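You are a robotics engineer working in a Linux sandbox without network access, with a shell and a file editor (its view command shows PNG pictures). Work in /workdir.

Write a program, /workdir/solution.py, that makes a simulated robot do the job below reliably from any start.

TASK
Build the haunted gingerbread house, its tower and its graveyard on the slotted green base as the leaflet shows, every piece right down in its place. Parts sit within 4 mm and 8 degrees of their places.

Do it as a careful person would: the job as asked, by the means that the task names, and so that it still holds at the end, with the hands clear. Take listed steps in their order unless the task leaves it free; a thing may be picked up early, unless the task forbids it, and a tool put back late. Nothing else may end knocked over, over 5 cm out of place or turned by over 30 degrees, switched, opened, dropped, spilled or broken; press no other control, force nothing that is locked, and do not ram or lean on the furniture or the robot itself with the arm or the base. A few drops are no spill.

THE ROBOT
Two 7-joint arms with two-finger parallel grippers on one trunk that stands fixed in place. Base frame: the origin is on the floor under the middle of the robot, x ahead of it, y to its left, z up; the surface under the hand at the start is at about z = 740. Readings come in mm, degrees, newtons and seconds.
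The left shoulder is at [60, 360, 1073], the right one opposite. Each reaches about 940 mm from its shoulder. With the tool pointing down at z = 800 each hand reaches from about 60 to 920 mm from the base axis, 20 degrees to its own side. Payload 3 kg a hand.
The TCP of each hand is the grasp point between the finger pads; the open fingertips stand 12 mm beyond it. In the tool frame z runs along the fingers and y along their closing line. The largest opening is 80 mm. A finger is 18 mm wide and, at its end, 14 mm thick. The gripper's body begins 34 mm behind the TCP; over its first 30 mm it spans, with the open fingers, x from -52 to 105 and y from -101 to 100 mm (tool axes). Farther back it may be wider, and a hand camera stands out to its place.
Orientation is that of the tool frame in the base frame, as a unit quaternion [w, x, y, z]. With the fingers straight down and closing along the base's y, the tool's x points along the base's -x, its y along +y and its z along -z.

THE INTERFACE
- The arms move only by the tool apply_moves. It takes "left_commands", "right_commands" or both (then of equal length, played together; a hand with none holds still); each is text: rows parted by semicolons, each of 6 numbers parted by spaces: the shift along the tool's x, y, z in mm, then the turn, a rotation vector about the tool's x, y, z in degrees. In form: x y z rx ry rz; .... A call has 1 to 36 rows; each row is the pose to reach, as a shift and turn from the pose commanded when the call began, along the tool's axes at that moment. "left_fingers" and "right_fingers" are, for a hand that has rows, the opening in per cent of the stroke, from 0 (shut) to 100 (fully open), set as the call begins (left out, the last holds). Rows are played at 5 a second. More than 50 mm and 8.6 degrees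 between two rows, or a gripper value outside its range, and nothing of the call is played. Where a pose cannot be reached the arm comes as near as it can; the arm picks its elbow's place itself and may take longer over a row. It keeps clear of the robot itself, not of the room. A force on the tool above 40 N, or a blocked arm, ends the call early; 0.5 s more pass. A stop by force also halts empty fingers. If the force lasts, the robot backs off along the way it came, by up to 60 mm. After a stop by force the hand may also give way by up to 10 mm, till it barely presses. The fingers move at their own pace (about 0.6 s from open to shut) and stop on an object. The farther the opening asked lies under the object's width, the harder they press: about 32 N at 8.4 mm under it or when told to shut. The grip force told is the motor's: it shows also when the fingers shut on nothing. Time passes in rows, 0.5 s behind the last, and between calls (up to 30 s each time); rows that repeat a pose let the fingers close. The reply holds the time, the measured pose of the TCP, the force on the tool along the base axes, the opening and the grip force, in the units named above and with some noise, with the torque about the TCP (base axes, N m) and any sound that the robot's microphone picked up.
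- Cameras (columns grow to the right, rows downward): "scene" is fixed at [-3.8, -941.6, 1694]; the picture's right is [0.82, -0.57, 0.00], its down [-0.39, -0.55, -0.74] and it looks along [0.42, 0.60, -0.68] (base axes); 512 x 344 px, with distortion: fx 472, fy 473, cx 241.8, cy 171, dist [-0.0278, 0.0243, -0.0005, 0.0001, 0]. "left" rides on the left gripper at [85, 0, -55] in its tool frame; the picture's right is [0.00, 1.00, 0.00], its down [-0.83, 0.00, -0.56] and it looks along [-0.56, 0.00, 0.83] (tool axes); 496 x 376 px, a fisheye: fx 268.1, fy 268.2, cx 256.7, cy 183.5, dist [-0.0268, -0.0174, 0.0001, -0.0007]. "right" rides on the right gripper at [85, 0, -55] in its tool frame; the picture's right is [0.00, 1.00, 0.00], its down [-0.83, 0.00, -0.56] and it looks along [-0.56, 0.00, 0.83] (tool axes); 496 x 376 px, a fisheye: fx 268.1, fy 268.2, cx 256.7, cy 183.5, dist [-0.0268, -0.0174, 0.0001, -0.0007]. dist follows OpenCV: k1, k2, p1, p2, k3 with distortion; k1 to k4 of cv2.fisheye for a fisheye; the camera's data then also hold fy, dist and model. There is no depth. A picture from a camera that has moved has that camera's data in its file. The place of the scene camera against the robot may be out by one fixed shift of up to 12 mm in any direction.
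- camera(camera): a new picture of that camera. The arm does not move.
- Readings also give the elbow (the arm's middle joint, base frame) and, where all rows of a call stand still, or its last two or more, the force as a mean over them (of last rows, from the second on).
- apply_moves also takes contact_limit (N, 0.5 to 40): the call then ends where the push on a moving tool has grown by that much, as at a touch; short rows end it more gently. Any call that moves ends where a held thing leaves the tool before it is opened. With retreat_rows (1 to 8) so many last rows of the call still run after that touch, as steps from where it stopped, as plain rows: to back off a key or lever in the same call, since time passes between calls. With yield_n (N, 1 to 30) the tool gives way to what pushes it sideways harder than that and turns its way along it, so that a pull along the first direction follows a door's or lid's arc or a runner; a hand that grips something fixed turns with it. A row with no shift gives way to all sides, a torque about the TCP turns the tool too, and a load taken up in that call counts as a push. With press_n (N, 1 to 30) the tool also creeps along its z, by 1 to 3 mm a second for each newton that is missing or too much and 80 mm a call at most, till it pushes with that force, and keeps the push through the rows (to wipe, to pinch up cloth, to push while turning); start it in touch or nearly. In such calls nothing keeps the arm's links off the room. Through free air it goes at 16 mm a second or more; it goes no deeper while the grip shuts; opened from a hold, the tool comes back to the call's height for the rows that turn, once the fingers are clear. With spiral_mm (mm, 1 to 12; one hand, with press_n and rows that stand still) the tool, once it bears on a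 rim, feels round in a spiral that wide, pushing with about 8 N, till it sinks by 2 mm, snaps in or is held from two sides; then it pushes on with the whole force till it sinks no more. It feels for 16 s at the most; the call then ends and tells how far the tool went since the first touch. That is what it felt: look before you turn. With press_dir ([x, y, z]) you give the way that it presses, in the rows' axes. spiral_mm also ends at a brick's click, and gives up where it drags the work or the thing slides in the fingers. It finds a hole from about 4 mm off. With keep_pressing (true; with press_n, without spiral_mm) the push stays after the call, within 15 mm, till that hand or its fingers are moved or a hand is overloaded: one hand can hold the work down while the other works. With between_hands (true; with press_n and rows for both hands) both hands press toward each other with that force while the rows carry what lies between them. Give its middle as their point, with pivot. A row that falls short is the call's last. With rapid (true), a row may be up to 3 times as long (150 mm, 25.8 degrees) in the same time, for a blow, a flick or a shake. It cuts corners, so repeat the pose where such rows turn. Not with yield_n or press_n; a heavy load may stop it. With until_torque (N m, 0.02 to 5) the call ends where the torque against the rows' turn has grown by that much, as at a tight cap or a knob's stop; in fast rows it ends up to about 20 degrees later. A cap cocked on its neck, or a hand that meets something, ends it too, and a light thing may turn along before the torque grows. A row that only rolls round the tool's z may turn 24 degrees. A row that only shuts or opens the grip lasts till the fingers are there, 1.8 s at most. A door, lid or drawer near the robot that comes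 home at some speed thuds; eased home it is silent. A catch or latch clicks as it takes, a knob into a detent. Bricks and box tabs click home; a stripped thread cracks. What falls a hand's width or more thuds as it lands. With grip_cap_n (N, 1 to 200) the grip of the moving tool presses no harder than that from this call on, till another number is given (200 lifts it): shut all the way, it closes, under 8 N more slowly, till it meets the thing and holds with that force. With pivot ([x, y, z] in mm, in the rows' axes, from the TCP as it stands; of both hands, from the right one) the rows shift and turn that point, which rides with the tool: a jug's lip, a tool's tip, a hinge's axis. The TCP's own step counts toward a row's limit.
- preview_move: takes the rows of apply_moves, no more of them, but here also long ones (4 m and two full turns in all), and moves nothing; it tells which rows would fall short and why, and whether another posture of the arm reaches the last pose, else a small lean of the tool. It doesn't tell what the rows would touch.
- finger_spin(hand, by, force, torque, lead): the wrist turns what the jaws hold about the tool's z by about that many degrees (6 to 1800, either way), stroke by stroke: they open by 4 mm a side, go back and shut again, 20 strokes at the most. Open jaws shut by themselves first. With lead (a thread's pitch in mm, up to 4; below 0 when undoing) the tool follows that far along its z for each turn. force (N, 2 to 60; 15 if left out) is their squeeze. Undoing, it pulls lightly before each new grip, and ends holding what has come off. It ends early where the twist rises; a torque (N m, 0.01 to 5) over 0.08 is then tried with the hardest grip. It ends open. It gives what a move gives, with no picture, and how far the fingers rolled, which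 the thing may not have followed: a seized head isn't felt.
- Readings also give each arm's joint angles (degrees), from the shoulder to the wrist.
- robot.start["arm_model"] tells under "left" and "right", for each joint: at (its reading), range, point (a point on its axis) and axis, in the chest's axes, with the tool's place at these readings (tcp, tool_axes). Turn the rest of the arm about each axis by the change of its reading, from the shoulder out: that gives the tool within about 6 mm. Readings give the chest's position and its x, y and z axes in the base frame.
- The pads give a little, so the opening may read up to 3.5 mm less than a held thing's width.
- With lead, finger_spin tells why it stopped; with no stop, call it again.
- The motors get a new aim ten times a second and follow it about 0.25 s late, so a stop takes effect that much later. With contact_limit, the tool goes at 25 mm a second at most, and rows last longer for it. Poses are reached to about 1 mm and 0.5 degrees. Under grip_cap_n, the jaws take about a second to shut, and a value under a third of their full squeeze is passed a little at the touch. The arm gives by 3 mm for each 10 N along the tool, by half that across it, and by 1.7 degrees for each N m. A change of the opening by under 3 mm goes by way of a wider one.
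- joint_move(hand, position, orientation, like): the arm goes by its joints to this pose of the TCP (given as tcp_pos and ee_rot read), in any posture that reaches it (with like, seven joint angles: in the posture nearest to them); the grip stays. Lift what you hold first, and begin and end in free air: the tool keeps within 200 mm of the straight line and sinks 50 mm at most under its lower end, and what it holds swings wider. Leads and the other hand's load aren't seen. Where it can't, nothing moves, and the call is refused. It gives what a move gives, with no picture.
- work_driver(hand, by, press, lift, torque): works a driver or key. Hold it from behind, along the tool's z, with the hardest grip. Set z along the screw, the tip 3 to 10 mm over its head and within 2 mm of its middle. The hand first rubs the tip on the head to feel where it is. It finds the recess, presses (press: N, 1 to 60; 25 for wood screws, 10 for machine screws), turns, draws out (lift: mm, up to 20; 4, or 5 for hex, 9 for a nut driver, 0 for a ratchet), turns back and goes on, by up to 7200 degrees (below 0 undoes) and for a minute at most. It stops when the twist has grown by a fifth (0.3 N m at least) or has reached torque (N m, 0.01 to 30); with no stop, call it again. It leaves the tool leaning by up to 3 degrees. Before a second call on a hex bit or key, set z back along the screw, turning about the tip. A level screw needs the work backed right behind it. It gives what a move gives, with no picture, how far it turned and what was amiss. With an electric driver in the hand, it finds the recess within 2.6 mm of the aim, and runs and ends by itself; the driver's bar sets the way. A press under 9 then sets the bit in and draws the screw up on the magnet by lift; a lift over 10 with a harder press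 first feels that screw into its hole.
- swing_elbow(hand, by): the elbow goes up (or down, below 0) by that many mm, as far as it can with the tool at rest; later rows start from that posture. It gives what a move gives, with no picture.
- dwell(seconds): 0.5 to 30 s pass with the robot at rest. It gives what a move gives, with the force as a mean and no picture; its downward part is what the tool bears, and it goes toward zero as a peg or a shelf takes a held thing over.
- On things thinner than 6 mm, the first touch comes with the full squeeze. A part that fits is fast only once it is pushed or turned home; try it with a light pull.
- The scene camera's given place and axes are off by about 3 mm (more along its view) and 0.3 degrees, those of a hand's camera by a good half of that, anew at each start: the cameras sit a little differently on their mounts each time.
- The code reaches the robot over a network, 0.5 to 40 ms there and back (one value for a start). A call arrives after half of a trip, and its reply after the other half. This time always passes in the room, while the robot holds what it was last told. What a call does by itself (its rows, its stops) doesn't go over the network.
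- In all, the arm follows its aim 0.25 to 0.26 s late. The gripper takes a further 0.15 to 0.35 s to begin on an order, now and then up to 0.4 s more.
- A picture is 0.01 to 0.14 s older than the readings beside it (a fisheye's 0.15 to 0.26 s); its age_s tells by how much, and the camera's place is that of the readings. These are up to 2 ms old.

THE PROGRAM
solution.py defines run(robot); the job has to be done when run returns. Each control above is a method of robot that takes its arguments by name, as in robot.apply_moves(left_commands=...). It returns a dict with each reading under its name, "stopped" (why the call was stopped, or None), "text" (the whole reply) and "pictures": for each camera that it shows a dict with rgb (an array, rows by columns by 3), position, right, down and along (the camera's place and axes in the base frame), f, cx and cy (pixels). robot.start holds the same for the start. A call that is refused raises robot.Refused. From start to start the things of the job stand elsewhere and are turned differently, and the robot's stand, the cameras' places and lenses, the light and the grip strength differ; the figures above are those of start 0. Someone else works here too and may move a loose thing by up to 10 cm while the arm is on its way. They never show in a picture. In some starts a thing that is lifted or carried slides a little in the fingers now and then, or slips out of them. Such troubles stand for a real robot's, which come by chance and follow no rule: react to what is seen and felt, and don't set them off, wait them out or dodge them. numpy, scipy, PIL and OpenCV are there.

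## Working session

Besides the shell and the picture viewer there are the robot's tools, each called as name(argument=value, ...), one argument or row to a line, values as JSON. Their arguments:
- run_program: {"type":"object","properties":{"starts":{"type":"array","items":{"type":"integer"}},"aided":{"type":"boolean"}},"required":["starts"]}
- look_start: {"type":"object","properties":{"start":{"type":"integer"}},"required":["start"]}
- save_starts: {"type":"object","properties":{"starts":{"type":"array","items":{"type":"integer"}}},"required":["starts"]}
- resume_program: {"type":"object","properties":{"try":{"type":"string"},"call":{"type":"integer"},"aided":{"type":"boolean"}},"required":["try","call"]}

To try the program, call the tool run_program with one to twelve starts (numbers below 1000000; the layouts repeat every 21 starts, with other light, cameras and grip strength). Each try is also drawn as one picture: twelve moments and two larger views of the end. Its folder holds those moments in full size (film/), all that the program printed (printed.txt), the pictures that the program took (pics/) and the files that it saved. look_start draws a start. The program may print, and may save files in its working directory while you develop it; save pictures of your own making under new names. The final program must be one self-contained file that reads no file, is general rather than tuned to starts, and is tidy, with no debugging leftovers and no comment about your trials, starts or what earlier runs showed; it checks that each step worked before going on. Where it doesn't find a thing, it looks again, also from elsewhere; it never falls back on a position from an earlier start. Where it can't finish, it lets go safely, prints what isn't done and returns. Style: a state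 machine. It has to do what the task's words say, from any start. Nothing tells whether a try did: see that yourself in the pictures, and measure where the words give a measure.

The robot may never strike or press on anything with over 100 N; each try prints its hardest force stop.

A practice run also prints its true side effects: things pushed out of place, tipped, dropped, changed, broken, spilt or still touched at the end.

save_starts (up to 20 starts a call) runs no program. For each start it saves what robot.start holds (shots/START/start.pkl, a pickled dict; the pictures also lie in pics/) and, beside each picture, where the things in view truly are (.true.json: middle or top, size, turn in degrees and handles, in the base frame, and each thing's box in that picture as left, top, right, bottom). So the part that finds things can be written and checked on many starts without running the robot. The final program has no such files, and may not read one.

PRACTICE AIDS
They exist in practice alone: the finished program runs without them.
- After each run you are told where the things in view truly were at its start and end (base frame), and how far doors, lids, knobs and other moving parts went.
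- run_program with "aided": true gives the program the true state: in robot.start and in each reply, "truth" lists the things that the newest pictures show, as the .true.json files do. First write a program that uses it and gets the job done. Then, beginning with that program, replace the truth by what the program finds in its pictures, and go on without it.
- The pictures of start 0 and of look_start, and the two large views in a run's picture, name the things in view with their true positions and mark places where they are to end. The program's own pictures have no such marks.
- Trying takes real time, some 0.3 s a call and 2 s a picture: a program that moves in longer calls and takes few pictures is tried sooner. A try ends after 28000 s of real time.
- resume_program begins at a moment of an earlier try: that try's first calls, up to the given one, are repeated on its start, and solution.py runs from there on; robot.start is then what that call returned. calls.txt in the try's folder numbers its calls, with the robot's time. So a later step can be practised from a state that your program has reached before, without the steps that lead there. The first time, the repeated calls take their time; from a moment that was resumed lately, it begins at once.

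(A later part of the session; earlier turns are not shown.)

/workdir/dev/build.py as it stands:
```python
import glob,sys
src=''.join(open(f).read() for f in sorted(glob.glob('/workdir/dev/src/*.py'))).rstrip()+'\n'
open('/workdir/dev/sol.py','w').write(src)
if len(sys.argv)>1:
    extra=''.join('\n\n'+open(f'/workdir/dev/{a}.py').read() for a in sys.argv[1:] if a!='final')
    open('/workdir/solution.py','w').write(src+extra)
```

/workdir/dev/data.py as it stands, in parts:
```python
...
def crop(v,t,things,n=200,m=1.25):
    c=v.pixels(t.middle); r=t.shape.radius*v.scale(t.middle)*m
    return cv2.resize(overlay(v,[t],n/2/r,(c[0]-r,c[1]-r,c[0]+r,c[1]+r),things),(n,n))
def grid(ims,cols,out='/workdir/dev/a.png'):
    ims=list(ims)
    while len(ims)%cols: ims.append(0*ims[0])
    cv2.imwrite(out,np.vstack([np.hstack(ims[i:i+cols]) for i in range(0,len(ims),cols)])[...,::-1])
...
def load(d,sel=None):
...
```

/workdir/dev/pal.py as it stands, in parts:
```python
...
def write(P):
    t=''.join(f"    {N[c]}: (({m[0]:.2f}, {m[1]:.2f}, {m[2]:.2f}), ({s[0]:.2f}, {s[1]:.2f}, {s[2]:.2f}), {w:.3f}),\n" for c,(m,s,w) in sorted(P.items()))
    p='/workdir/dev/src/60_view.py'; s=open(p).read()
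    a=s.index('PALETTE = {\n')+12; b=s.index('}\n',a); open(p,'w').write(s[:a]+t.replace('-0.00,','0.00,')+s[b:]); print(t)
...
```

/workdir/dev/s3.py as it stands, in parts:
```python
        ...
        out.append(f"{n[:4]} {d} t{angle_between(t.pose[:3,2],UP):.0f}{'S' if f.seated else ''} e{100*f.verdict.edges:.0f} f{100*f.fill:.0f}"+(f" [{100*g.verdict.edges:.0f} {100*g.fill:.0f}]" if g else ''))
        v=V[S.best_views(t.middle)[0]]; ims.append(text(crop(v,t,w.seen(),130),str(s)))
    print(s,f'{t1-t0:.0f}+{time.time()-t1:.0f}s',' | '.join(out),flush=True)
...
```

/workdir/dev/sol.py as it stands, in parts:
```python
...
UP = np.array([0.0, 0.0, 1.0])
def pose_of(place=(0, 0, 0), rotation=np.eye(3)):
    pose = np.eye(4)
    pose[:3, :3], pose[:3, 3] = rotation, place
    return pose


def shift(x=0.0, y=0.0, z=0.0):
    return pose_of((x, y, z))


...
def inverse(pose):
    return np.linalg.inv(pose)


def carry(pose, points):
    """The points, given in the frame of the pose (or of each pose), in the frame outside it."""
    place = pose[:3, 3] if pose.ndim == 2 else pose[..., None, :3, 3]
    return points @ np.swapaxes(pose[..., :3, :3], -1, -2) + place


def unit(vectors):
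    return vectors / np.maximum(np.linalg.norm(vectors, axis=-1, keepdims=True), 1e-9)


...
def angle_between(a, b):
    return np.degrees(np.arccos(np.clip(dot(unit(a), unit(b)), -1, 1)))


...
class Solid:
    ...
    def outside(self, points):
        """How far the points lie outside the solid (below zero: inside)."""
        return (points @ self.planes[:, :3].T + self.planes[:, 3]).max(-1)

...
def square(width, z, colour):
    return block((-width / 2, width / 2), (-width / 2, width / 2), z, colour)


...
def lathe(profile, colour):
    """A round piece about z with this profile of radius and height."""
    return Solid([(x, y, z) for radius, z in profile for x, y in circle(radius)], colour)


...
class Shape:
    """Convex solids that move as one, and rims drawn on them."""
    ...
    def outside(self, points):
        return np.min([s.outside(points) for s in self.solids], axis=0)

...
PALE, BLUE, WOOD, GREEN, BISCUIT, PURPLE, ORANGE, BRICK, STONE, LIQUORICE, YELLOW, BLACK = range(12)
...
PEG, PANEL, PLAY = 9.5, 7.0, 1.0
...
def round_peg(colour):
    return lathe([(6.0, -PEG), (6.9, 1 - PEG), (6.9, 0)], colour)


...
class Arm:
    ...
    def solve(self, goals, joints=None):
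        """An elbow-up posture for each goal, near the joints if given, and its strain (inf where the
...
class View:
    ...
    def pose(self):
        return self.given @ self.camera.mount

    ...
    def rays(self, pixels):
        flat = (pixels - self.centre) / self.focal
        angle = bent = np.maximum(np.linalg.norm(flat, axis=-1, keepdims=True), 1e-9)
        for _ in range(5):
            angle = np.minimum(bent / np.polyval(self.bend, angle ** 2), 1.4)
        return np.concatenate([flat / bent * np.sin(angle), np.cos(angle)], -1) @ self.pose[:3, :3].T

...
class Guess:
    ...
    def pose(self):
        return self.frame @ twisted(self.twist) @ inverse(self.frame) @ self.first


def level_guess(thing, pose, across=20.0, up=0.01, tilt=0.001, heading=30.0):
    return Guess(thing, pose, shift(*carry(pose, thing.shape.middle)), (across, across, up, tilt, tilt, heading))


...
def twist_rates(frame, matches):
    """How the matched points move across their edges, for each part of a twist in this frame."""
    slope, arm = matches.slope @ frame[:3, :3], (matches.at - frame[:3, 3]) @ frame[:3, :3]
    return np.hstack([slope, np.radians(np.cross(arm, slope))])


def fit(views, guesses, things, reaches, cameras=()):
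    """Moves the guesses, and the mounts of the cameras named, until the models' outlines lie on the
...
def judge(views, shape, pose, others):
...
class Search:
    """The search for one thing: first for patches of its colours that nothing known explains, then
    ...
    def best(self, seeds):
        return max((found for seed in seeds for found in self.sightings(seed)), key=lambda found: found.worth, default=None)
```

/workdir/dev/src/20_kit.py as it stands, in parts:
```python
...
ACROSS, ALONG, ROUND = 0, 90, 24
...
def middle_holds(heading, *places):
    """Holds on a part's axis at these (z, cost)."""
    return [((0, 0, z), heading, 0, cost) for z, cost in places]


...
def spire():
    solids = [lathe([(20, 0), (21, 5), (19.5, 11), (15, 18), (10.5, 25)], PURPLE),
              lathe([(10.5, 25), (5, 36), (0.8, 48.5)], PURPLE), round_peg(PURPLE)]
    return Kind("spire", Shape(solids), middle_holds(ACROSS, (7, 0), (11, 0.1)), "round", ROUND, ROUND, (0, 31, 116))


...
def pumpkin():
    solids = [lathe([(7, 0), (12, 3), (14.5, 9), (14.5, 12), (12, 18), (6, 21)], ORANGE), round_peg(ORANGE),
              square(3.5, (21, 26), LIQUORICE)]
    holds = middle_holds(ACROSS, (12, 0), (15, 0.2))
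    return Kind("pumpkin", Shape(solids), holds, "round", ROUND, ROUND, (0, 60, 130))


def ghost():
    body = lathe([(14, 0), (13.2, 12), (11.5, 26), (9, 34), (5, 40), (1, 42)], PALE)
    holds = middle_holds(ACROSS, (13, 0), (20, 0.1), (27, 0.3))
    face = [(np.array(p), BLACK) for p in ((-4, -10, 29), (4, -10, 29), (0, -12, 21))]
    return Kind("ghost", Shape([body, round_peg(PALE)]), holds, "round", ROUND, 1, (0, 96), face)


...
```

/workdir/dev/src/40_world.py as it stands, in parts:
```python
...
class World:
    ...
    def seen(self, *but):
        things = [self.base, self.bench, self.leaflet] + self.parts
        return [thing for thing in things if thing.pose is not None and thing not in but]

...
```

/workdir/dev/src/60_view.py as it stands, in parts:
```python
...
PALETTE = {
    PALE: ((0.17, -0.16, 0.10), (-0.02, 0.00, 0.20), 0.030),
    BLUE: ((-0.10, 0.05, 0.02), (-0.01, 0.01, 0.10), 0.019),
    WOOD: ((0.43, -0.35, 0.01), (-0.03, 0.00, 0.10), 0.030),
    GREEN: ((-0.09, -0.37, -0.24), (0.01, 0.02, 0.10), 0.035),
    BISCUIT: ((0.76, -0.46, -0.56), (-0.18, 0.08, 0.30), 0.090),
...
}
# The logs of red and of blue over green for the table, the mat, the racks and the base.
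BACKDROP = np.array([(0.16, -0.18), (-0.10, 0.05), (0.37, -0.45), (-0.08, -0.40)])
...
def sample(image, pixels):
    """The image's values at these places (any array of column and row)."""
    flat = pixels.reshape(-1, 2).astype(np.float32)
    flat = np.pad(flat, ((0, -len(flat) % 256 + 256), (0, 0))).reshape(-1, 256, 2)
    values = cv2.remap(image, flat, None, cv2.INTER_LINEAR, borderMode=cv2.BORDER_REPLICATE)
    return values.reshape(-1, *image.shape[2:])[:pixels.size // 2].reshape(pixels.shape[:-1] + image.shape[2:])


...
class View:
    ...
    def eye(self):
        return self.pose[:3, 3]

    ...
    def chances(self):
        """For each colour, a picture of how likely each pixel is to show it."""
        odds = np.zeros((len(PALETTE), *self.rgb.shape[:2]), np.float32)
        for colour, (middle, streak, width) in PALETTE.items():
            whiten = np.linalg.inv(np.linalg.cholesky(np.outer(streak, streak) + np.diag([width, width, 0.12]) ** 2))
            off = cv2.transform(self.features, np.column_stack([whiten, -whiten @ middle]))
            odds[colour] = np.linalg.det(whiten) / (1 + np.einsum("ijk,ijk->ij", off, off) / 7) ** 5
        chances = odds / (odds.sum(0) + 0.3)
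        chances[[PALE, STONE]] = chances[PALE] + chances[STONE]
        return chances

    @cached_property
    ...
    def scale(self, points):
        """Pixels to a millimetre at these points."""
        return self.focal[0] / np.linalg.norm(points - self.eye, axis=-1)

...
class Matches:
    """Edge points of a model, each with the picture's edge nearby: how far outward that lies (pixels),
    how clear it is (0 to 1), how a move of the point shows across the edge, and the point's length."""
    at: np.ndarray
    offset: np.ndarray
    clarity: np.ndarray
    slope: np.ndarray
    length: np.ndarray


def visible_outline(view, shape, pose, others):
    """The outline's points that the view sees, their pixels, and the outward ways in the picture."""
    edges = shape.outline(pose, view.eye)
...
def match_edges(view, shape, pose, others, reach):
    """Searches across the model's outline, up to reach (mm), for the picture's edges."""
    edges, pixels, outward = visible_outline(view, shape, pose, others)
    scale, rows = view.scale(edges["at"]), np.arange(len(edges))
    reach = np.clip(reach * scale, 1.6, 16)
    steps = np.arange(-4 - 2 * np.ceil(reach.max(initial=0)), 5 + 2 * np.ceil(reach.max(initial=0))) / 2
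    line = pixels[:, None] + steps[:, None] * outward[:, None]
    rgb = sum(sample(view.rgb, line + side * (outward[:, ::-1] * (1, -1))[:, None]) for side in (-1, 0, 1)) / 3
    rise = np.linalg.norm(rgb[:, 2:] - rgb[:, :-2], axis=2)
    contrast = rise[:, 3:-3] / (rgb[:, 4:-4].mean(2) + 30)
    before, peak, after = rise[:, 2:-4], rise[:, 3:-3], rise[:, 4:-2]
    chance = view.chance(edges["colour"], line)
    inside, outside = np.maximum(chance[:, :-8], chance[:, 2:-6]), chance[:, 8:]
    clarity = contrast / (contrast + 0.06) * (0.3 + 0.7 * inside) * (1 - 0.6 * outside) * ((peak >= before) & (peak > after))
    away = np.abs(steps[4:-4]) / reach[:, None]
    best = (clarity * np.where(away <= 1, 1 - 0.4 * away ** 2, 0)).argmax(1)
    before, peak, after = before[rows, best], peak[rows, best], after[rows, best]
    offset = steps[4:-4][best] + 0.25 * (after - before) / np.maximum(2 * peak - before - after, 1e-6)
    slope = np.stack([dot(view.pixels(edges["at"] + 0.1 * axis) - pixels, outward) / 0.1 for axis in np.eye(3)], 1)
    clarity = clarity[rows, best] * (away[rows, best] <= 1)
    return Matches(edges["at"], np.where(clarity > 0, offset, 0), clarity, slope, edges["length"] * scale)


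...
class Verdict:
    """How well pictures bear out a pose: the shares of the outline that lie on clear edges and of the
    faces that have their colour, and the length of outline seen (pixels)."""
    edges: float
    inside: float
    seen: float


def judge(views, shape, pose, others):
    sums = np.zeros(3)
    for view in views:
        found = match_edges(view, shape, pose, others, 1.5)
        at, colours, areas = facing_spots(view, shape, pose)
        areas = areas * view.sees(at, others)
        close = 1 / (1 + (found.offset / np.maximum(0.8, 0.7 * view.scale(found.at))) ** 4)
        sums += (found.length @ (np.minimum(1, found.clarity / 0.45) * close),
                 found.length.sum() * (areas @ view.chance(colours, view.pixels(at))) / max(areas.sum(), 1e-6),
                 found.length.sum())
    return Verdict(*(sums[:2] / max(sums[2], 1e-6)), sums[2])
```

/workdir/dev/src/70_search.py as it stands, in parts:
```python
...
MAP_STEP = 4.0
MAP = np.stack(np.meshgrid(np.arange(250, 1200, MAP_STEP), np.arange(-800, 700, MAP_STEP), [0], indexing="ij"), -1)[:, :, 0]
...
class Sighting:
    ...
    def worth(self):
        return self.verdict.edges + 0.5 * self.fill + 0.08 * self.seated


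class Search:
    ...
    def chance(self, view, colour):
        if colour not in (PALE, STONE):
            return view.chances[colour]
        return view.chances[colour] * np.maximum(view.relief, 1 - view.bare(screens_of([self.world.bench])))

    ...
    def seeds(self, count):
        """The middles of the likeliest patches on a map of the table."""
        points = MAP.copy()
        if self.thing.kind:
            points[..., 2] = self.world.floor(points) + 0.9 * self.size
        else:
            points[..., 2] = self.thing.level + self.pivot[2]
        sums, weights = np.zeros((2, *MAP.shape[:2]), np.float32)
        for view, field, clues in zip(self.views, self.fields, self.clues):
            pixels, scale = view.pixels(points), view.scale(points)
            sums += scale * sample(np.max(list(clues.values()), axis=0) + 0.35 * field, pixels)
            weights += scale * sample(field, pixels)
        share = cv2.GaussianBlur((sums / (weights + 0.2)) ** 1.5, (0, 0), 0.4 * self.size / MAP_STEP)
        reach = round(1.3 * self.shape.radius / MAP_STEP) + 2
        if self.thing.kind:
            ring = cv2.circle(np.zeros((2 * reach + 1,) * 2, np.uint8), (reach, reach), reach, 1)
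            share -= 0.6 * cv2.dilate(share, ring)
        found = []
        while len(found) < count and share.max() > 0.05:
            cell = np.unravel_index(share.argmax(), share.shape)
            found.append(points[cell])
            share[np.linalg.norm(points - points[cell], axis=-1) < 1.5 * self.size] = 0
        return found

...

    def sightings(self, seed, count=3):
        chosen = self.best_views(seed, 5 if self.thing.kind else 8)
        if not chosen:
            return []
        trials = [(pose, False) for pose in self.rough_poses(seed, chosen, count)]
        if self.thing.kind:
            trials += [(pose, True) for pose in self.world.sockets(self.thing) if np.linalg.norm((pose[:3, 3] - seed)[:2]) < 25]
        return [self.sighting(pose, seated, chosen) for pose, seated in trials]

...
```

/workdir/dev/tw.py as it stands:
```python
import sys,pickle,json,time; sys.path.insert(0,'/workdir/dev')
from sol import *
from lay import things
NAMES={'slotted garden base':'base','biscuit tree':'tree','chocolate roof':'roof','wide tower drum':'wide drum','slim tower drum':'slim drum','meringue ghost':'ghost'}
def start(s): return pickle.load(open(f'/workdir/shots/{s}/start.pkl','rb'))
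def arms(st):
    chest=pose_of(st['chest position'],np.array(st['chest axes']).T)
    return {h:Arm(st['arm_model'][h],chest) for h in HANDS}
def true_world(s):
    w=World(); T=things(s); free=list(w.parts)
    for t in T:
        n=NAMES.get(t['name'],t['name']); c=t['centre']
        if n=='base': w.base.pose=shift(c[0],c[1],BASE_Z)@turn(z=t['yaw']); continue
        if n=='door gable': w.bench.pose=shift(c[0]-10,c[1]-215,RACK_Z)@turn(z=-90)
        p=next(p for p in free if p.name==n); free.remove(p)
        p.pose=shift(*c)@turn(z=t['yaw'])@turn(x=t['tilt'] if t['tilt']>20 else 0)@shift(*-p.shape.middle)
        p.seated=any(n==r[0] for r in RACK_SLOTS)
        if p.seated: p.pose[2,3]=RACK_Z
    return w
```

```bash
cd /workdir && export OMP_NUM_THREADS=1 OPENBLAS_NUM_THREADS=1 && python3 - <<'E'
p='dev/src/60_view.py'; s=open(p).read()
s=s.replace('''        chances = odds / (odds.sum(0) + 0.3)
        chances[[PALE, STONE]] = chances[PALE] + chances[STONE]
        return chances
''','''        return cv2.transform(odds.transpose(1, 2, 0).copy(), RIVALS).transpose(2, 0, 1)
''') if 0 else s
s=s.replace('''        chances = odds / (odds.sum(0) + 0.3)
        chances[[PALE, STONE]] = chances[PALE] + chances[STONE]
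        return chances
''','''        return np.tensordot(KINSHIP, odds, 1) / (odds.sum(0) + 0.3)
''')
s=s.replace('''# The logs of red and of blue over green''','''# How far a pixel that looks like one colour (column) still speaks for another (row).
KINSHIP = np.eye(len(PALETTE), dtype=np.float32)
KINSHIP[PALE, STONE] = KINSHIP[STONE, PALE] = KINSHIP[BISCUIT, YELLOW] = 1.0
KINSHIP[BISCUIT, [ORANGE, BRICK]] = KINSHIP[[ORANGE, BRICK], BISCUIT] = KINSHIP[LIQUORICE, [BRICK, BLACK]] = 0.6
# The logs of red and of blue over green''')
s=s.replace('''    faces that have their colour, and the length of outline seen (pixels)."""
    edges: float
    inside: float
''','''    faces that have their colour, the share of the surroundings that have it too, and the length
    of outline seen (pixels)."""
    edges: float
    inside: float
    around: float
''')
s=s.replace("    sums = np.zeros(3)\n    for view in views:\n        found = match_edges(view, shape, pose, others, 1.5)","    sums = np.zeros(4)\n    for view in views:\n        found = match_edges(view, shape, pose, others, 1.5)")
s=s.replace('''                 found.length.sum())
    return Verdict(*(sums[:2] / max(sums[2], 1e-6)), sums[2])''','''                 found.length @ found.beyond, found.length.sum())
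    return Verdict(*(sums[:3] / max(sums[3], 1e-6)), sums[3])''')
s=s.replace('''    how clear it is (0 to 1), how a move of the point shows across the edge, and the point's length."""''','''    how clear it is (0 to 1), how a move of the point shows across the edge, the point's length, and
    the chance that its colour goes on beyond it."""''')
s=s.replace("    length: np.ndarray\n\n\ndef visible_outline","    length: np.ndarray\n    beyond: np.ndarray\n\n\ndef visible_outline")
s=s.replace('''    return Matches(edges["at"], np.where(clarity > 0, offset, 0), clarity, slope, edges["length"] * scale)''','''    beyond = chance[:, -1] * ~np.isin(edges["colour"], (PALE, STONE))
    return Matches(edges["at"], np.where(clarity > 0, offset, 0), clarity, slope, edges["length"] * scale, beyond)''')
open(p,'w').write(s)
p='dev/src/70_search.py'; s=open(p).read()
s=s.replace("return self.verdict.edges + 0.5 * self.fill + 0.08 * self.seated","return self.verdict.edges + 0.4 * (self.fill - self.verdict.around) + 0.08 * self.seated")
a=s.index("        sums, weights = np.zeros((2, *MAP"); b=s.index("        reach = round(1.3 *")
s=s[:a]+'''        colours = [colour for colour in self.clues[0] if (self.spots["colour"] == colour).mean() > 0.15]
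        sums = np.zeros((1 + len(colours), *MAP.shape[:2]), np.float32)
        for view, field, clues in zip(self.views, self.fields, self.clues):
            pixels, pictures = view.pixels(points), [field] + [clues[colour] + 0.35 * field for colour in colours]
            sums += view.scale(points) * np.array([sample(picture, pixels) for picture in pictures])
        shares = [cv2.GaussianBlur((total / (sums[0] + 0.2)) ** 1.5, (0, 0), 0.4 * self.size / MAP_STEP) for total in sums[1:]]
        share = np.prod(shares, axis=0) ** (1 / len(shares))
'''+s[b:]
s=s.replace("clues[colour] + 0.35 * field for","np.abs(clues[colour] + 0.35 * field) for")
open(p,'w').write(s)
E
python3 dev/build.py; cd dev; sed -i 's/v=V\[S.best_views(t.middle)\[0\]\]/v=V[(S.best_views(t.middle)+[0])[0]]/' s3.py
(python3 s3.py 43 53 a.png > /tmp/o1 2>&1 & python3 s3.py 53 64 b.png > /tmp/o2 2>&1; wait); cat /tmp/o1 /tmp/o2
```

```text
43 3+5s leaf e0.55 f0.25 | roof 1 t3 e67 f85 [15 -15] | spir 6 t22 e54 f73 [29 31] | wide 5 t91 e68 f69 [44 58] | slim 4 t5 e53 f42 [38 53] | chim 2 t1 e62 f64 [22 53] | pump  t63 e52 f59 [25 7] | ghos  t2 e46 f65 [17 84]
44 3+6s leaf e0.48 f0.26 | roof 1 t1 e69 f87 [21 67] | spir 3 t1 e62 f77 [51 1] | wide 3 t0 e58 f55 [28 31] | slim 2 t98 e71 f69 [30 69] | chim 1 t2 e43 f55 [25 22] | pump  t2 e86 f71 [28 20] | ghos  t3 e68 f82 [24 66]
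45 3+5s leaf e0.65 f0.24 | roof 4 t3 e51 f59 [21 48] | spir 3 t1 e77 f84 [44 100] | wide 2 t1 e81 f51 [32 32] | slim 5 t91 e62 f66 [28 17] | chim 1 t2 e61 f62 [20 20] | pump  t4 e64 f65 [26 26] | ghos  t96 e48 f89 [37 78]
46 3+5s leaf e0.58 f0.16 | roof 3 t7 e58 f85 [23 45] | spir 288 t117 e86 f65 [65 76] | wide 2 t0 e56 f58 [28 18] | slim 1 t1 e44 f52 [18 98] | chim 5 t2 e48 f55 [42 40] | pump  t60 e57 f54 [18 36] | ghos  t96 e30 f66 [19 83]
47 3+5s leaf e0.57 f0.30 | roof 1 t10 e63 f89 [25 73] | spir 167 t116 e100 f86 [75 70] | wide 2 t0 e60 f47 [23 7] | slim 2 t1 e68 f37 [26 93] | chim 2 t6 e53 f57 [16 52] | pump  t3 e57 f57 [27 19] | ghos  t3 e48 f51 [24 74]
48 3+5s leaf e0.53 f0.18 | roof 2 t10 e61 f83 [18 51] | spir 19 t114 e51 f84 [37 -44] | wide 1 t1 e65 f60 [31 57] | slim 1 t1 e65 f30 [28 68] | chim 4 t2 e49 f49 [22 15] | pump  t59 e58 f54 [32 26] | ghos  t96 e24 f81 [25 70]
49 3+5s leaf e0.64 f0.34 | roof 1 t2 e63 f85 [18 74] | spir 1 t1 e78 f85 [68 87] | wide 3 t1 e78 f67 [26 21] | slim 4 t0 e77 f52 [26 41] | chim 344 t84 e58 f39 [46 65] | pump  t1 e80 f61 [34 34] | ghos  t4 e51 f69 [15 84]
50 3+5s leaf e0.58 f0.33 | roof 2 t7 e71 f91 [21 58] | spir 1 t1 e63 f71 [44 90] | wide 1 t1 e85 f69 [23 8] | slim 1 t1 e74 f35 [32 91] | chim 3 t2 e54 f69 [14 31] | pump  t2 e66 f57 [22 19] | ghos  t95 e96 f82 [66 74]
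51 2+5s leaf e0.51 f0.15 | roof 3 t3 e69 f85 [18 71] | spir 312 t116 e100 f95 [52 76] | wide 1 t0 e65 f51 [34 93] | slim 1 t1 e62 f37 [34 93] | chim 0 t2 e56 f64 [48 33] | pump  t0 e57 f56 [23 25] | ghos  t4 e65 f82 [36 89]
52 2+5s leaf e0.48 f0.10 | roof 3 t4 e60 f88 | spir 139 t31 e74 f42 [52 81] | wide 4 t1 e74 f65 [39 44] | slim 4 t1 e76 f55 [14 85] | chim 2 t4 e58 f65 [32 50] | pump  t1 e76 f70 [26 14] | ghos  t2 e57 f75 [26 83]
53 4+6s leaf e0.57 f0.32 | roof 3 t3 e67 f86 | spir 19 t118 e50 f84 [7 67] | wide 2 t2 e65 f61 [26 13] | slim 2 t1 e64 f40 [23 8] | chim 2 t1 e60 f66 [18 22] | pump  t0S e68 f79 [25 27] | ghos  t2 e46 f68 [21 74]
54 3+5s leaf e0.56 f0.40 | roof 2 t3 e64 f86 [12 -24] | spir 215 t31 e90 f88 [68 85] | wide 3 t1 e57 f66 [20 7] | slim 3 t2 e68 f41 [48 84] | chim 2 t3 e59 f65 [14 33] | pump  t59 e70 f71 [39 26] | ghos  t1 e67 f77 [62 86]
55 3+5s leaf e0.56 f0.27 | roof 4 t2 e64 f85 [12 -24] | spir 3 t118 e80 f87 [1 89] | wide 3 t0 e84 f62 [28 23] | slim 3 t91 e57 f53 [32 79] | chim 5 t1 e60 f68 [25 12] | pump  t1 e45 f48 [19 22] | ghos  t96 e60 f69 [48 64]
56 3+5s leaf e0.60 f0.29 | roof 3 t1 e71 f86 [20 74] | spir 2 t118 e77 f89 [45 79] | wide 2 t0 e68 f53 [28 23] | slim 2 t1 e79 f58 [28 96] | chim 2 t4 e63 f60 [57 44] | pump  t2 e75 f69 [30 35] | ghos  t2 e43 f70 [30 74]
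57 3+5s leaf e0.60 f0.29 | roof 3 t9 e78 f79 | spir 2 t1 e81 f81 | wide 2 t1 e65 f64 [30 21] | slim 2 t98 e78 f53 [28 71] | chim 2 t2 e65 f59 [40 24] | pump  t4 e73 f61 [24 19] | ghos  t2 e74 f81 [52 76]
58 3+5s leaf e0.50 f0.30 | roof 2 t5 e63 f86 [18 -23] | spir 6 t26 e49 f77 | wide 6 t0 e62 f69 [29 97] | slim 6 t87 e52 f55 [23 -3] | chim 10 t84 e62 f36 [22 35] | pump  t2 e55 f64 [21 25] | ghos  t95 e36 f84 [28 54]
59 3+6s leaf e0.67 f0.28 | roof 3 t7 e78 f92 [15 -25] | spir 4 t115 e82 f88 [39 90] | wide 4 t0 e79 f70 [31 26] | slim 3 t1 e74 f62 [26 97] | chim 1 t1 e57 f61 [26 44] | pump  t0 e86 f68 [31 30] | ghos  t1 e81 f72 [21 71]
60 3+5s leaf e0.54 f0.23 | roof 1 t3 e70 f86 [16 -24] | spir 2 t116 e71 f85 [49 80] | wide 2 t1 e67 f67 [27 66] | slim 2 t91 e58 f69 [30 72] | chim 3 t88 e57 f44 [24 11] | pump  t1 e62 f59 [26 29] | ghos  t3 e71 f84 [64 80]
61 3+5s leaf e0.66 f0.18 | roof 1 t2 e69 f88 [16 -28] | spir 9 t26 e60 f75 [42 -15] | wide 2 t89 e74 f65 [32 27] | slim 1 t0 e76 f63 [30 84] | chim 1 t4 e63 f57 [54 36] | pump  t0S e71 f79 [25 31] | ghos  t0S e59 f67 [23 83]
62 3+5s leaf e0.52 f0.09 | roof 2 t4 e58 f87 [24 58] | spir 2 t4 e60 f76 [31 53] | wide 3 t2 e72 f51 [33 32] | slim 2 t2 e56 f49 [22 2] | chim 1 t3 e57 f60 [31 29] | pump  t2 e66 f67 [18 34] | ghos  t4 e41 f51 [24 85]
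63 3+5s leaf e0.67 f0.29 | roof 1 t2 e77 f85 [23 65] | spir 2 t1 e73 f82 [50 27] | wide 1 t0 e73 f57 [27 36] | slim 3 t95 e82 f70 [31 84] | chim 1 t2 e66 f63 [24 6] | pump  t1 e74 f65 [20 27] | ghos  t97 e45 f84 [34 61]
```

```bash
cd /workdir/dev && export OMP_NUM_THREADS=1 OPENBLAS_NUM_THREADS=1 && cat > c1.py <<'E'
from data import *
V=load('/workdir/runs/006_start21'); w=true_world(0); cams=list({v.camera for v in V})
V=[v for v in V if v.n>0]
G=[level_guess(w.base,w.base.pose)]; fit([v for v in V if v.n<=20 or v.n>80],G,w.seen(),(5,3,2,1.5,1.5),cams); w.base.pose=G[0].pose
print([c.mount[:3,3].round(1) for c in cams])
P={p.name:p for p in w.parts}
P['pumpkin'].pose=shift(440,-160,749.5); P['ghost'].pose=None
SEL={'spire':(62,65,68,71,59),'pumpkin':(68,71,62,74,77),'ghost':(34,36,39,43,45),'wide drum':(74,77,79,71,68),'slim drum':(49,51,54,43,45),'chimney':(43,45,39,34,54),'roof':(22,25,27,30,59)}
ims=[]
for n in sys.argv[1:]:
    t=P[n]; vs=[next(v for v in V if v.n==k) for k in SEL[n]]
    S=Search(vs,w,t); f=S.best([t.middle if t.pose is not None else np.array([680,-517,753.])])
    g=level_guess(t,f.pose,8,3 if n=='ghost' else .01,5 if n in('ghost','roof','slim drum') else .01,20)
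    if n in('spire','pumpkin'): g=level_guess(t,shift(*f.pose[:2,3],(752 if n=='spire' else 740)+PEG))
    fit(vs,[g],w.seen(),(3,2,2,1.5)); t.pose=g.pose
    print(n,t.pose[:3,3].round(1),angle_between(t.pose[:3,2],UP).round(1),judge(vs,t.shape,t.pose,w.seen(t)))
    ims+=[crop(v,t,w.seen(),380,1.05) for v in vs]
grid(ims,5)
E
python3 c1.py spire pumpkin ghost
```

```text
[array([-0.7,  0.3,  0.3]), array([-0.6,  0.5,  0.6])]
spire [ 500.  -230.7  761.5] 0.0 Verdict(edges=np.float64(0.5131646585345062), inside=np.float64(0.6019796284263782), around=np.float64(4.535593571029878e-05), seen=np.float64(1298.6470297837852))
pumpkin [ 450.4 -158.5  749.5] 0.0 Verdict(edges=np.float64(0.6835846811442384), inside=np.float64(0.694244922981355), around=np.float64(0.003608586445088349), seen=np.float64(1044.3436511646587))
ghost [ 676.4 -506.7  752. ] 93.6 Verdict(edges=np.float64(0.44677215405844894), inside=np.float64(0.9252241041814638), around=np.float64(0.0), seen=np.float64(1304.7317366855912))
```

View /workdir/dev/a.png

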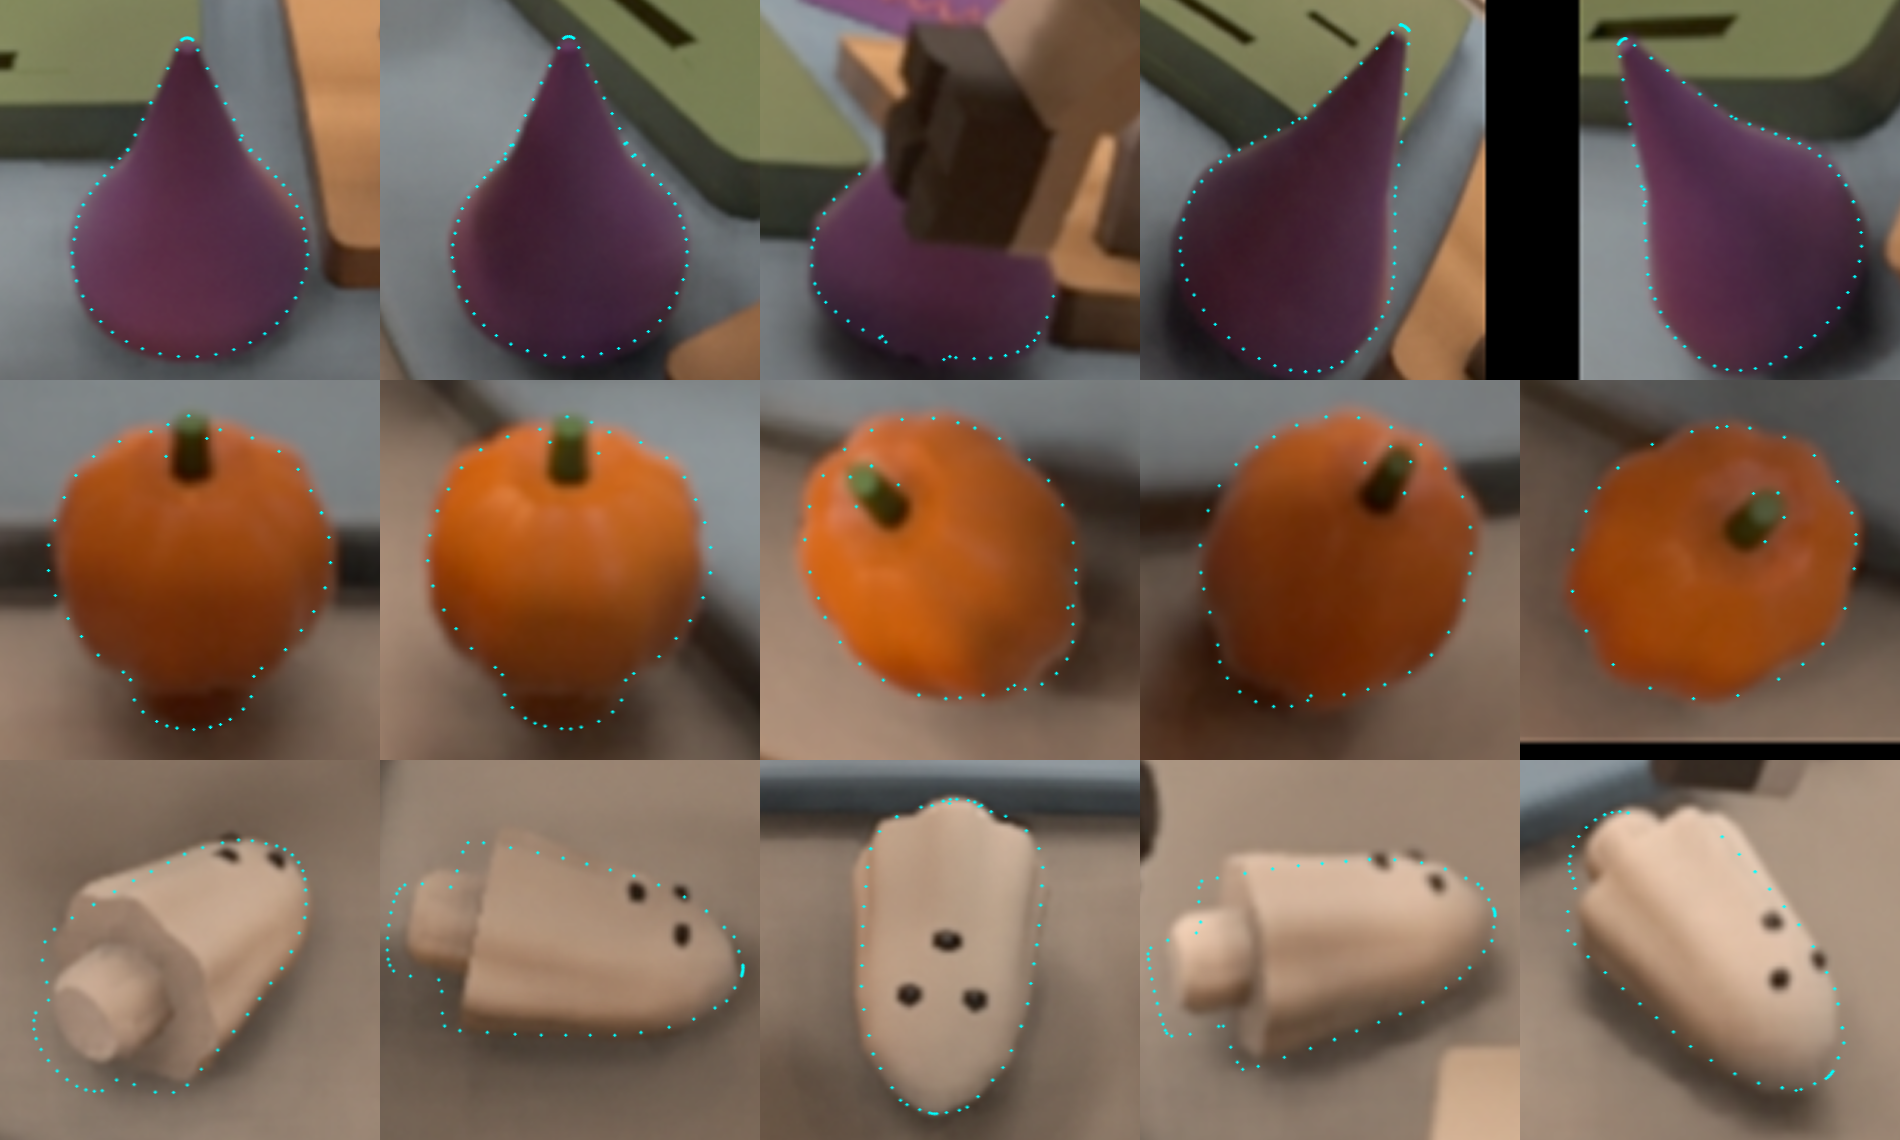

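```bash
cd /workdir/dev && export OMP_NUM_THREADS=1 OPENBLAS_NUM_THREADS=1 && cat > c2.py <<'E'
sys_argv=__import__('sys').argv; sys_argv[1:]=['spire','pumpkin','ghost']
exec(open('c1.py').read())
import sol
def uncrop(v,t,xy,n=380,m=1.05):
    c=v.pixels(t.middle); r=t.shape.radius*v.scale(t.middle)*m
    return c-r+(n-1-np.array(xy,float))*2*r/n
def tri(obs):
    A=np.zeros((3,3)); b=np.zeros(3)
    for v,p in obs:
        d=v.rays(p); Q=np.eye(3)-np.outer(d,d); A+=Q; b+=Q@v.eye
    return np.linalg.solve(A,b)
t=P['ghost']; vs=[next(v for v in V if v.n==k) for k in SEL['ghost']]
def pt(*o): return tri([(vs[k],uncrop(vs[k],t,(x-380*k,y-760))) for k,x,y in o])
mouth=pt((1,637,891),(2,947,940),(3,1381,861),(4,1772,921)); e1=pt((0,278,858),(1,682,934),(2,909,994),(3,1437,883),(4,1779,979)); e2=pt((1,682,892),(2,975,1000),(4,1818,960))
peg=pt((0,86,1021),(3,1182,967)); tip=pt((1,742,968),(2,935,1111),(3,1493,908))
ax=unit(tip-peg); print('len',np.linalg.norm(tip-peg),angle_between(ax,UP))
y=-unit((mouth-peg)-ax*((mouth-peg)@ax)); T=pose_of(peg+PEG*ax,np.column_stack([np.cross(y,ax),y,ax]))
def refit(t,vs,make,x0,T,up,sig):
    x=np.array(x0,float)
    for it in range(8):
        t.shape=make(x); g=level_guess(t,T,8,up,5 if up>1 else .01,20); fit(vs,[g],w.seen(),(2,1.5)); T=g.pose
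        # linearise through the skin's motion
        rows=[];offs=[];ws=[]
        base=np.concatenate([s.edges['at'][:0] for s in t.shape.solids])
        for v in vs:
            m=match_edges(v,t.shape,T,w.seen(t),1.5); L=carry(inverse(T),m.at); d0=t.shape.outside(L)
            J=np.stack([-(make(x+0.2*e).outside(L)-d0)/0.2 for e in np.eye(len(x))],1)*v.scale(m.at)[:,None]
            rows.append(np.hstack([J,twist_rates(shift(*carry(T,t.shape.middle)),m)])); offs.append(m.offset); ws.append(m.clarity**2*m.length/(1+(m.offset/1.2)**2))
        A,o,W=map(np.concatenate,(rows,offs,ws)); pr=np.r_[np.full(len(x),1/sig**2),.01,.01,1/up**2,*([.01 if up>1 else 1e4]*3)]
        d=np.linalg.solve(A.T@(A*W[:,None])+np.diag(pr),A.T@(W*o)-pr*np.r_[x-x0,np.zeros(6)]); x+=d[:len(x)]
    t.shape=make(x); t.pose=T; print(t.name,x.round(1),angle_between(T[:3,2],UP).round(1),judge(vs,t.shape,T,w.seen(t)))
    return [crop(v,t,w.seen(),380,1.05) for v in vs]
ims=refit(t,vs,lambda x:Shape([lathe([(x[0],0),(x[1],12),(x[2],22),(x[3],29),(x[4],34),(x[5],37),(1,x[6])],PALE),round_peg(PALE)]),[14,13,11.7,10.3,7.8,5,39.5],T,3,.5)
print('face',carry(inverse(t.pose),np.array([mouth,e1,e2])).round(1), 'low',carry(t.pose,t.shape.corners)[:,2].min())
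t=P['pumpkin']; vs=[next(v for v in V if v.n==k) for k in SEL['pumpkin']]
ims+=refit(t,vs,lambda x:Shape([lathe([(x[0],0),(x[1],4),(x[2],9),(x[3],13),(x[4],18),(7,x[5])],ORANGE),round_peg(ORANGE),lathe([(2,19),(1.8,x[6])],GREEN)]),[8,12,14,14.3,12,21,27],t.pose,.01,.5)
t=P['spire']; vs=[next(v for v in V if v.n==k) for k in SEL['spire']]
ims+=refit(t,vs,lambda x:Shape([lathe([(x[0],0),(x[1],5),(x[2],11),(x[3],18),(x[4],26)],PURPLE),lathe([(x[4],26),(x[5],36),(0.8,x[6])],PURPLE),round_peg(PURPLE)]),[20,21,19.5,15,9.7,5,48],t.pose,.01,.5)
grid([cv2.resize(i,(300,300),interpolation=cv2.INTER_AREA) for i in ims],5)
E
python3 c2.py | tail -8
```

```text
ghost [ 676.4 -506.7  752. ] 93.6 Verdict(edges=np.float64(0.44677215405844894), inside=np.float64(0.9252241041814638), around=np.float64(0.0), seen=np.float64(1304.7317366855912))
len 47.69944976201689 96.62305203545816
ghost [14.4 13.2 11.7  9.8  7.4  4.4 38.8] 99.0 Verdict(edges=np.float64(0.6552117947210893), inside=np.float64(0.9423218197404043), around=np.float64(0.0), seen=np.float64(1236.7173636123011))
face [[ -2.2 -12.1  20.3]
 [  2.5 -10.8  27.3]
 [ -5.9  -9.2  27.3]] low 739.3557049726372
pumpkin [ 8.  12.9 14.3 14.  12.6 21.  26.9] 0.0 Verdict(edges=np.float64(0.7535006400336438), inside=np.float64(0.6958490767111659), around=np.float64(0.0002908644836983324), seen=np.float64(1000.085941841528))
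spire [20.4 21.3 19.3 15.   9.2  5.  48.4] 0.0 Verdict(edges=np.float64(0.5802089413149393), inside=np.float64(0.6120252259342405), around=np.float64(4.857400661429554e-05), seen=np.float64(1305.3594577664185))
```

View /workdir/dev/a.png

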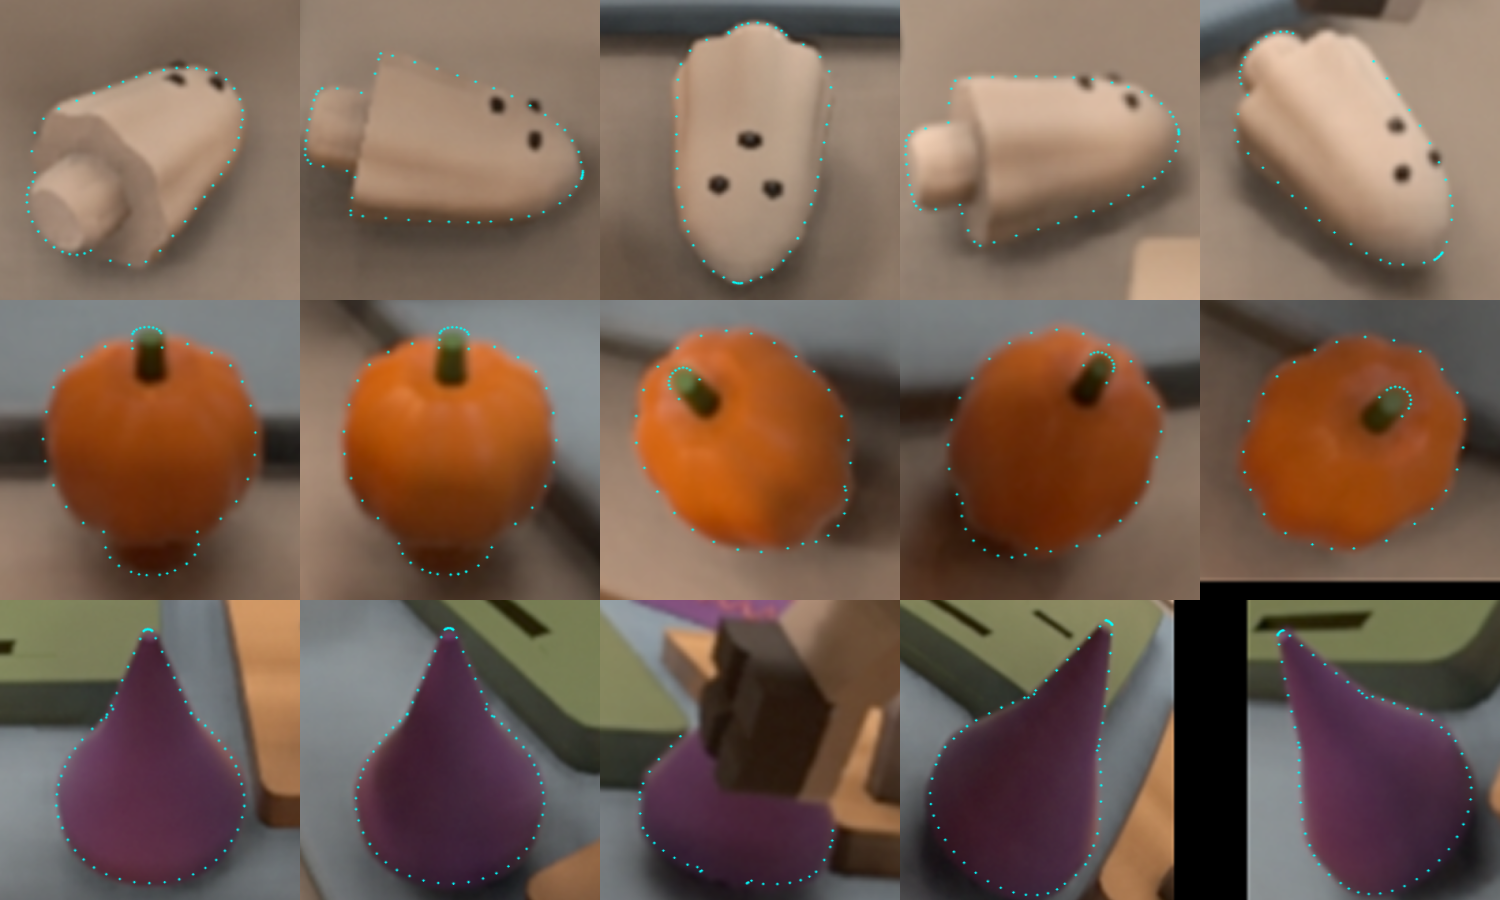

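```bash
cd /workdir && export OMP_NUM_THREADS=1 OPENBLAS_NUM_THREADS=1 && python3 - <<'E'
p='dev/src/20_kit.py'; s=open(p).read()
s=s.replace('''lathe([(20, 0), (21, 5), (19.5, 11), (15, 18), (10.5, 25)], PURPLE),
              lathe([(10.5, 25), (5, 36), (0.8, 48.5)], PURPLE)''','''lathe([(20.3, 0), (21.2, 5), (19.3, 11), (15, 18), (9.2, 26)], PURPLE),
              lathe([(9.2, 26), (0.8, 48.4)], PURPLE)''')
s=s.replace('''lathe([(7, 0), (12, 3), (14.5, 9), (14.5, 12), (12, 18), (6, 21)], ORANGE), round_peg(ORANGE),
              square(3.5, (21, 26), LIQUORICE)]''','''lathe([(8, 0), (12.7, 4), (14.3, 9), (14.2, 13), (12.4, 18), (7, 21)], ORANGE), round_peg(ORANGE),
              square(3.4, (20.5, 27), GREEN)]''')
s=s.replace("lathe([(14, 0), (13.2, 12), (11.5, 26), (9, 34), (5, 40), (1, 42)], PALE)","lathe([(14.4, 0), (13.2, 12), (11.7, 22), (9.8, 29), (7.4, 34), (4.4, 37), (1, 38.8)], PALE)")
s=s.replace("((-4, -10, 29), (4, -10, 29), (0, -12, 21))","((-4.3, -10.1, 27.3), (4.3, -10.1, 27.3), (0, -12.2, 20.3))").replace("(0, 96), face","(0, 98), face")
s=s.replace("holds = middle_holds(ACROSS, (13, 0), (20, 0.1), (27, 0.3))","holds = middle_holds(ACROSS, (13, 0), (19, 0.1), (24, 0.4))")
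open(p,'w').write(s)
p='dev/src/70_search.py'; s=open(p).read()
s=s.replace("return self.verdict.edges + 0.4 * (self.fill - self.verdict.around) + 0.08 * self.seated",
"""worth = self.verdict.edges + 0.4 * (self.fill - self.verdict.around) + 0.08 * self.seated
        return worth * self.verdict.seen / (self.verdict.seen + 50)""")
s=s.replace("def sightings(self, seed, count=3):","def sightings(self, seed, count=4):")
open(p,'w').write(s)
E
python3 dev/build.py; cd dev
sed -i "s/e{100\*f.verdict.edges:.0f} f{100\*f.fill:.0f}\"+(f\" \[{100\*g.verdict.edges:.0f} {100\*g.fill:.0f}\]\"/w{100*f.worth:.0f}\"+(f\"\/{100*g.worth:.0f}\"/; s/f\"leaf e{w.leaflet.f.verdict.edges:.2f} f{w.leaflet.f.fill:.2f}\"/f\"L{100*w.leaflet.f.worth:.0f}\"/" s3.py
(python3 s3.py 43 53 a.png > /tmp/o1 2>&1 & python3 s3.py 53 64 b.png > /tmp/o2 2>&1; wait); cat /tmp/o1 /tmp/o2
```

```text
43 4+7s L64 | roof 1 t3 w96/8 | spir 1 t1 w89/15 | wide 5 t91 w87/41 | slim 4 t5 w63/32 | chim 2 t1 w78/34 | pump  t131 w68/14 | ghos  t2 w76/40
44 4+7s L57 | roof 1 t1 w99/37 | spir 3 t1 w87/64 | wide 3 t0 w71/36 | slim 2 t98 w87/30 | chim 1 t2 w59/22 | pump  t138 w96/16 | ghos  t3 w91/35
45 4+7s L73 | roof 4 t3 w70/32 | spir 3 t2 w102/29 | wide 2 t1 w94/38 | slim 5 t91 w79/28 | chim 1 t2 w78/23 | pump  t130 w75/14 | ghos  t98 w77/47
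46 3+7s L63 | roof 3 t7 w88/33 | spir 1 t1 w89/67 | wide 2 t0 w72/31 | slim 1 t1 w57/22 | chim 5 t2 w62/30 | pump  t135 w78/8 | ghos  t98 w46/44
47 3+7s L68 | roof 1 t10 w94/46 | spir 4 t33 w90/43 | wide 2 t0 w73/22 | slim 2 t1 w76/24 | chim 2 t6 w67/31 | pump  t135 w64/16 | ghos  t1 w68/42
48 4+7s L59 | roof 2 t10 w90/31 | spir 1 t34 w100/74 | wide 1 t1 w82/29 | slim 1 t1 w70/24 | chim 4 t2 w63/19 | pump  t132 w72/20 | ghos  t98 w49/44
49 4+7s L76 | roof 1 t2 w93/37 | spir 1 t2 w101/86 | wide 3 t1 w94/39 | slim 4 t0 w86/21 | chim 2 t1 w66/36 | pump  t131 w92/17 | ghos  t3 w74/40
50 4+7s L70 | roof 2 t7 w103/36 | spir 6 t26 w72/67 | wide 1 t1 w103/23 | slim 1 t1 w80/23 | chim 3 t2 w74/22 | pump  t137 w69/12 | ghos  t100 w69/44
51 3+6s L56 | roof 3 t3 w98/35 | spir 2 t0 w89/12 | wide 1 t0 w79/35 | slim 1 t1 w70/21 | chim 0 t2 w73/28 | pump  t134 w65/7 | ghos  t2 w86/46
52 3+6s L51 | roof 3 t4 w91 | spir 4 t1 w89/21 | wide 4 t1 w90/48 | slim 4 t1 w88/25 | chim 2 t4 w71/32 | pump  t133 w80/14 | ghos  t0 w84/50
53 4+8s L69 | roof 3 t3 w96 | spir 2 t1 w85/17 | wide 2 t2 w80/28 | slim 2 t1 w73/23 | chim 2 t1 w77/18 | pump  t0S w93/14 | ghos  t1 w75/43
54 5+7s L71 | roof 2 t3 w94/2 | spir 3 t114 w91/69 | wide 3 t1 w76/20 | slim 3 t2 w78/37 | chim 2 t3 w75/20 | pump  t58 w80/17 | ghos  t3 w93/39
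55 4+7s L66 | roof 4 t2 w94/4 | spir 3 t117 w103/73 | wide 3 t0 w97/40 | slim 3 t91 w70/29 | chim 5 t1 w77/26 | pump  t128 w57/9 | ghos  t3 w64/48
56 4+7s L71 | roof 3 t1 w101/39 | spir 3 t118 w100/79 | wide 2 t0 w80/34 | slim 2 t1 w91/26 | chim 2 t4 w78/36 | pump  t132 w71/15 | ghos  t3 w69/48
57 4+6s L71 | roof 3 t9 w105 | spir 2 t1 w103 | wide 2 t1 w85/35 | slim 2 t98 w87/31 | chim 2 t2 w79/27 | pump  t132 w78/14 | ghos  t2 w103/43
58 4+6s L61 | roof 2 t5 w93/7 | spir 6 t3 w82 | wide 6 t0 w83/27 | slim 6 t87 w68/20 | chim 10 t84 w66/16 | pump  t138 w66/11 | ghos  t98 w63/45
59 4+7s L77 | roof 3 t7 w110/36 | spir 4 t114 w104/82 | wide 4 t0 w97/37 | slim 3 t1 w87/23 | chim 1 t1 w74/32 | pump  t134 w81/19 | ghos  t1 w97/44
60 3+7s L61 | roof 1 t3 w100/5 | spir 2 t116 w95/75 | wide 2 t1 w84/34 | slim 2 t91 w77/32 | chim 3 t88 w65/23 | pump  t132 w63/18 | ghos  t1 w100/45
61 3+6s L72 | roof 1 t2 w100/4 | spir 2 t2 w93/11 | wide 2 t89 w91/36 | slim 1 t0 w88/25 | chim 1 t4 w78/35 | pump  t0S w96/14 | ghos  t0S w89/50
62 3+7s L55 | roof 2 t4 w88/38 | spir 2 t4 w81/22 | wide 3 t2 w85/39 | slim 2 t2 w68/20 | chim 1 t3 w74/25 | pump  t134 w76/9 | ghos  t2 w55/47
63 4+7s L78 | roof 1 t2 w107/38 | spir 1 t2 w101/42 | wide 1 t0 w84/38 | slim 3 t95 w97/34 | chim 1 t2 w82/19 | pump  t131 w81/14 | ghos  t100 w76/38
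```

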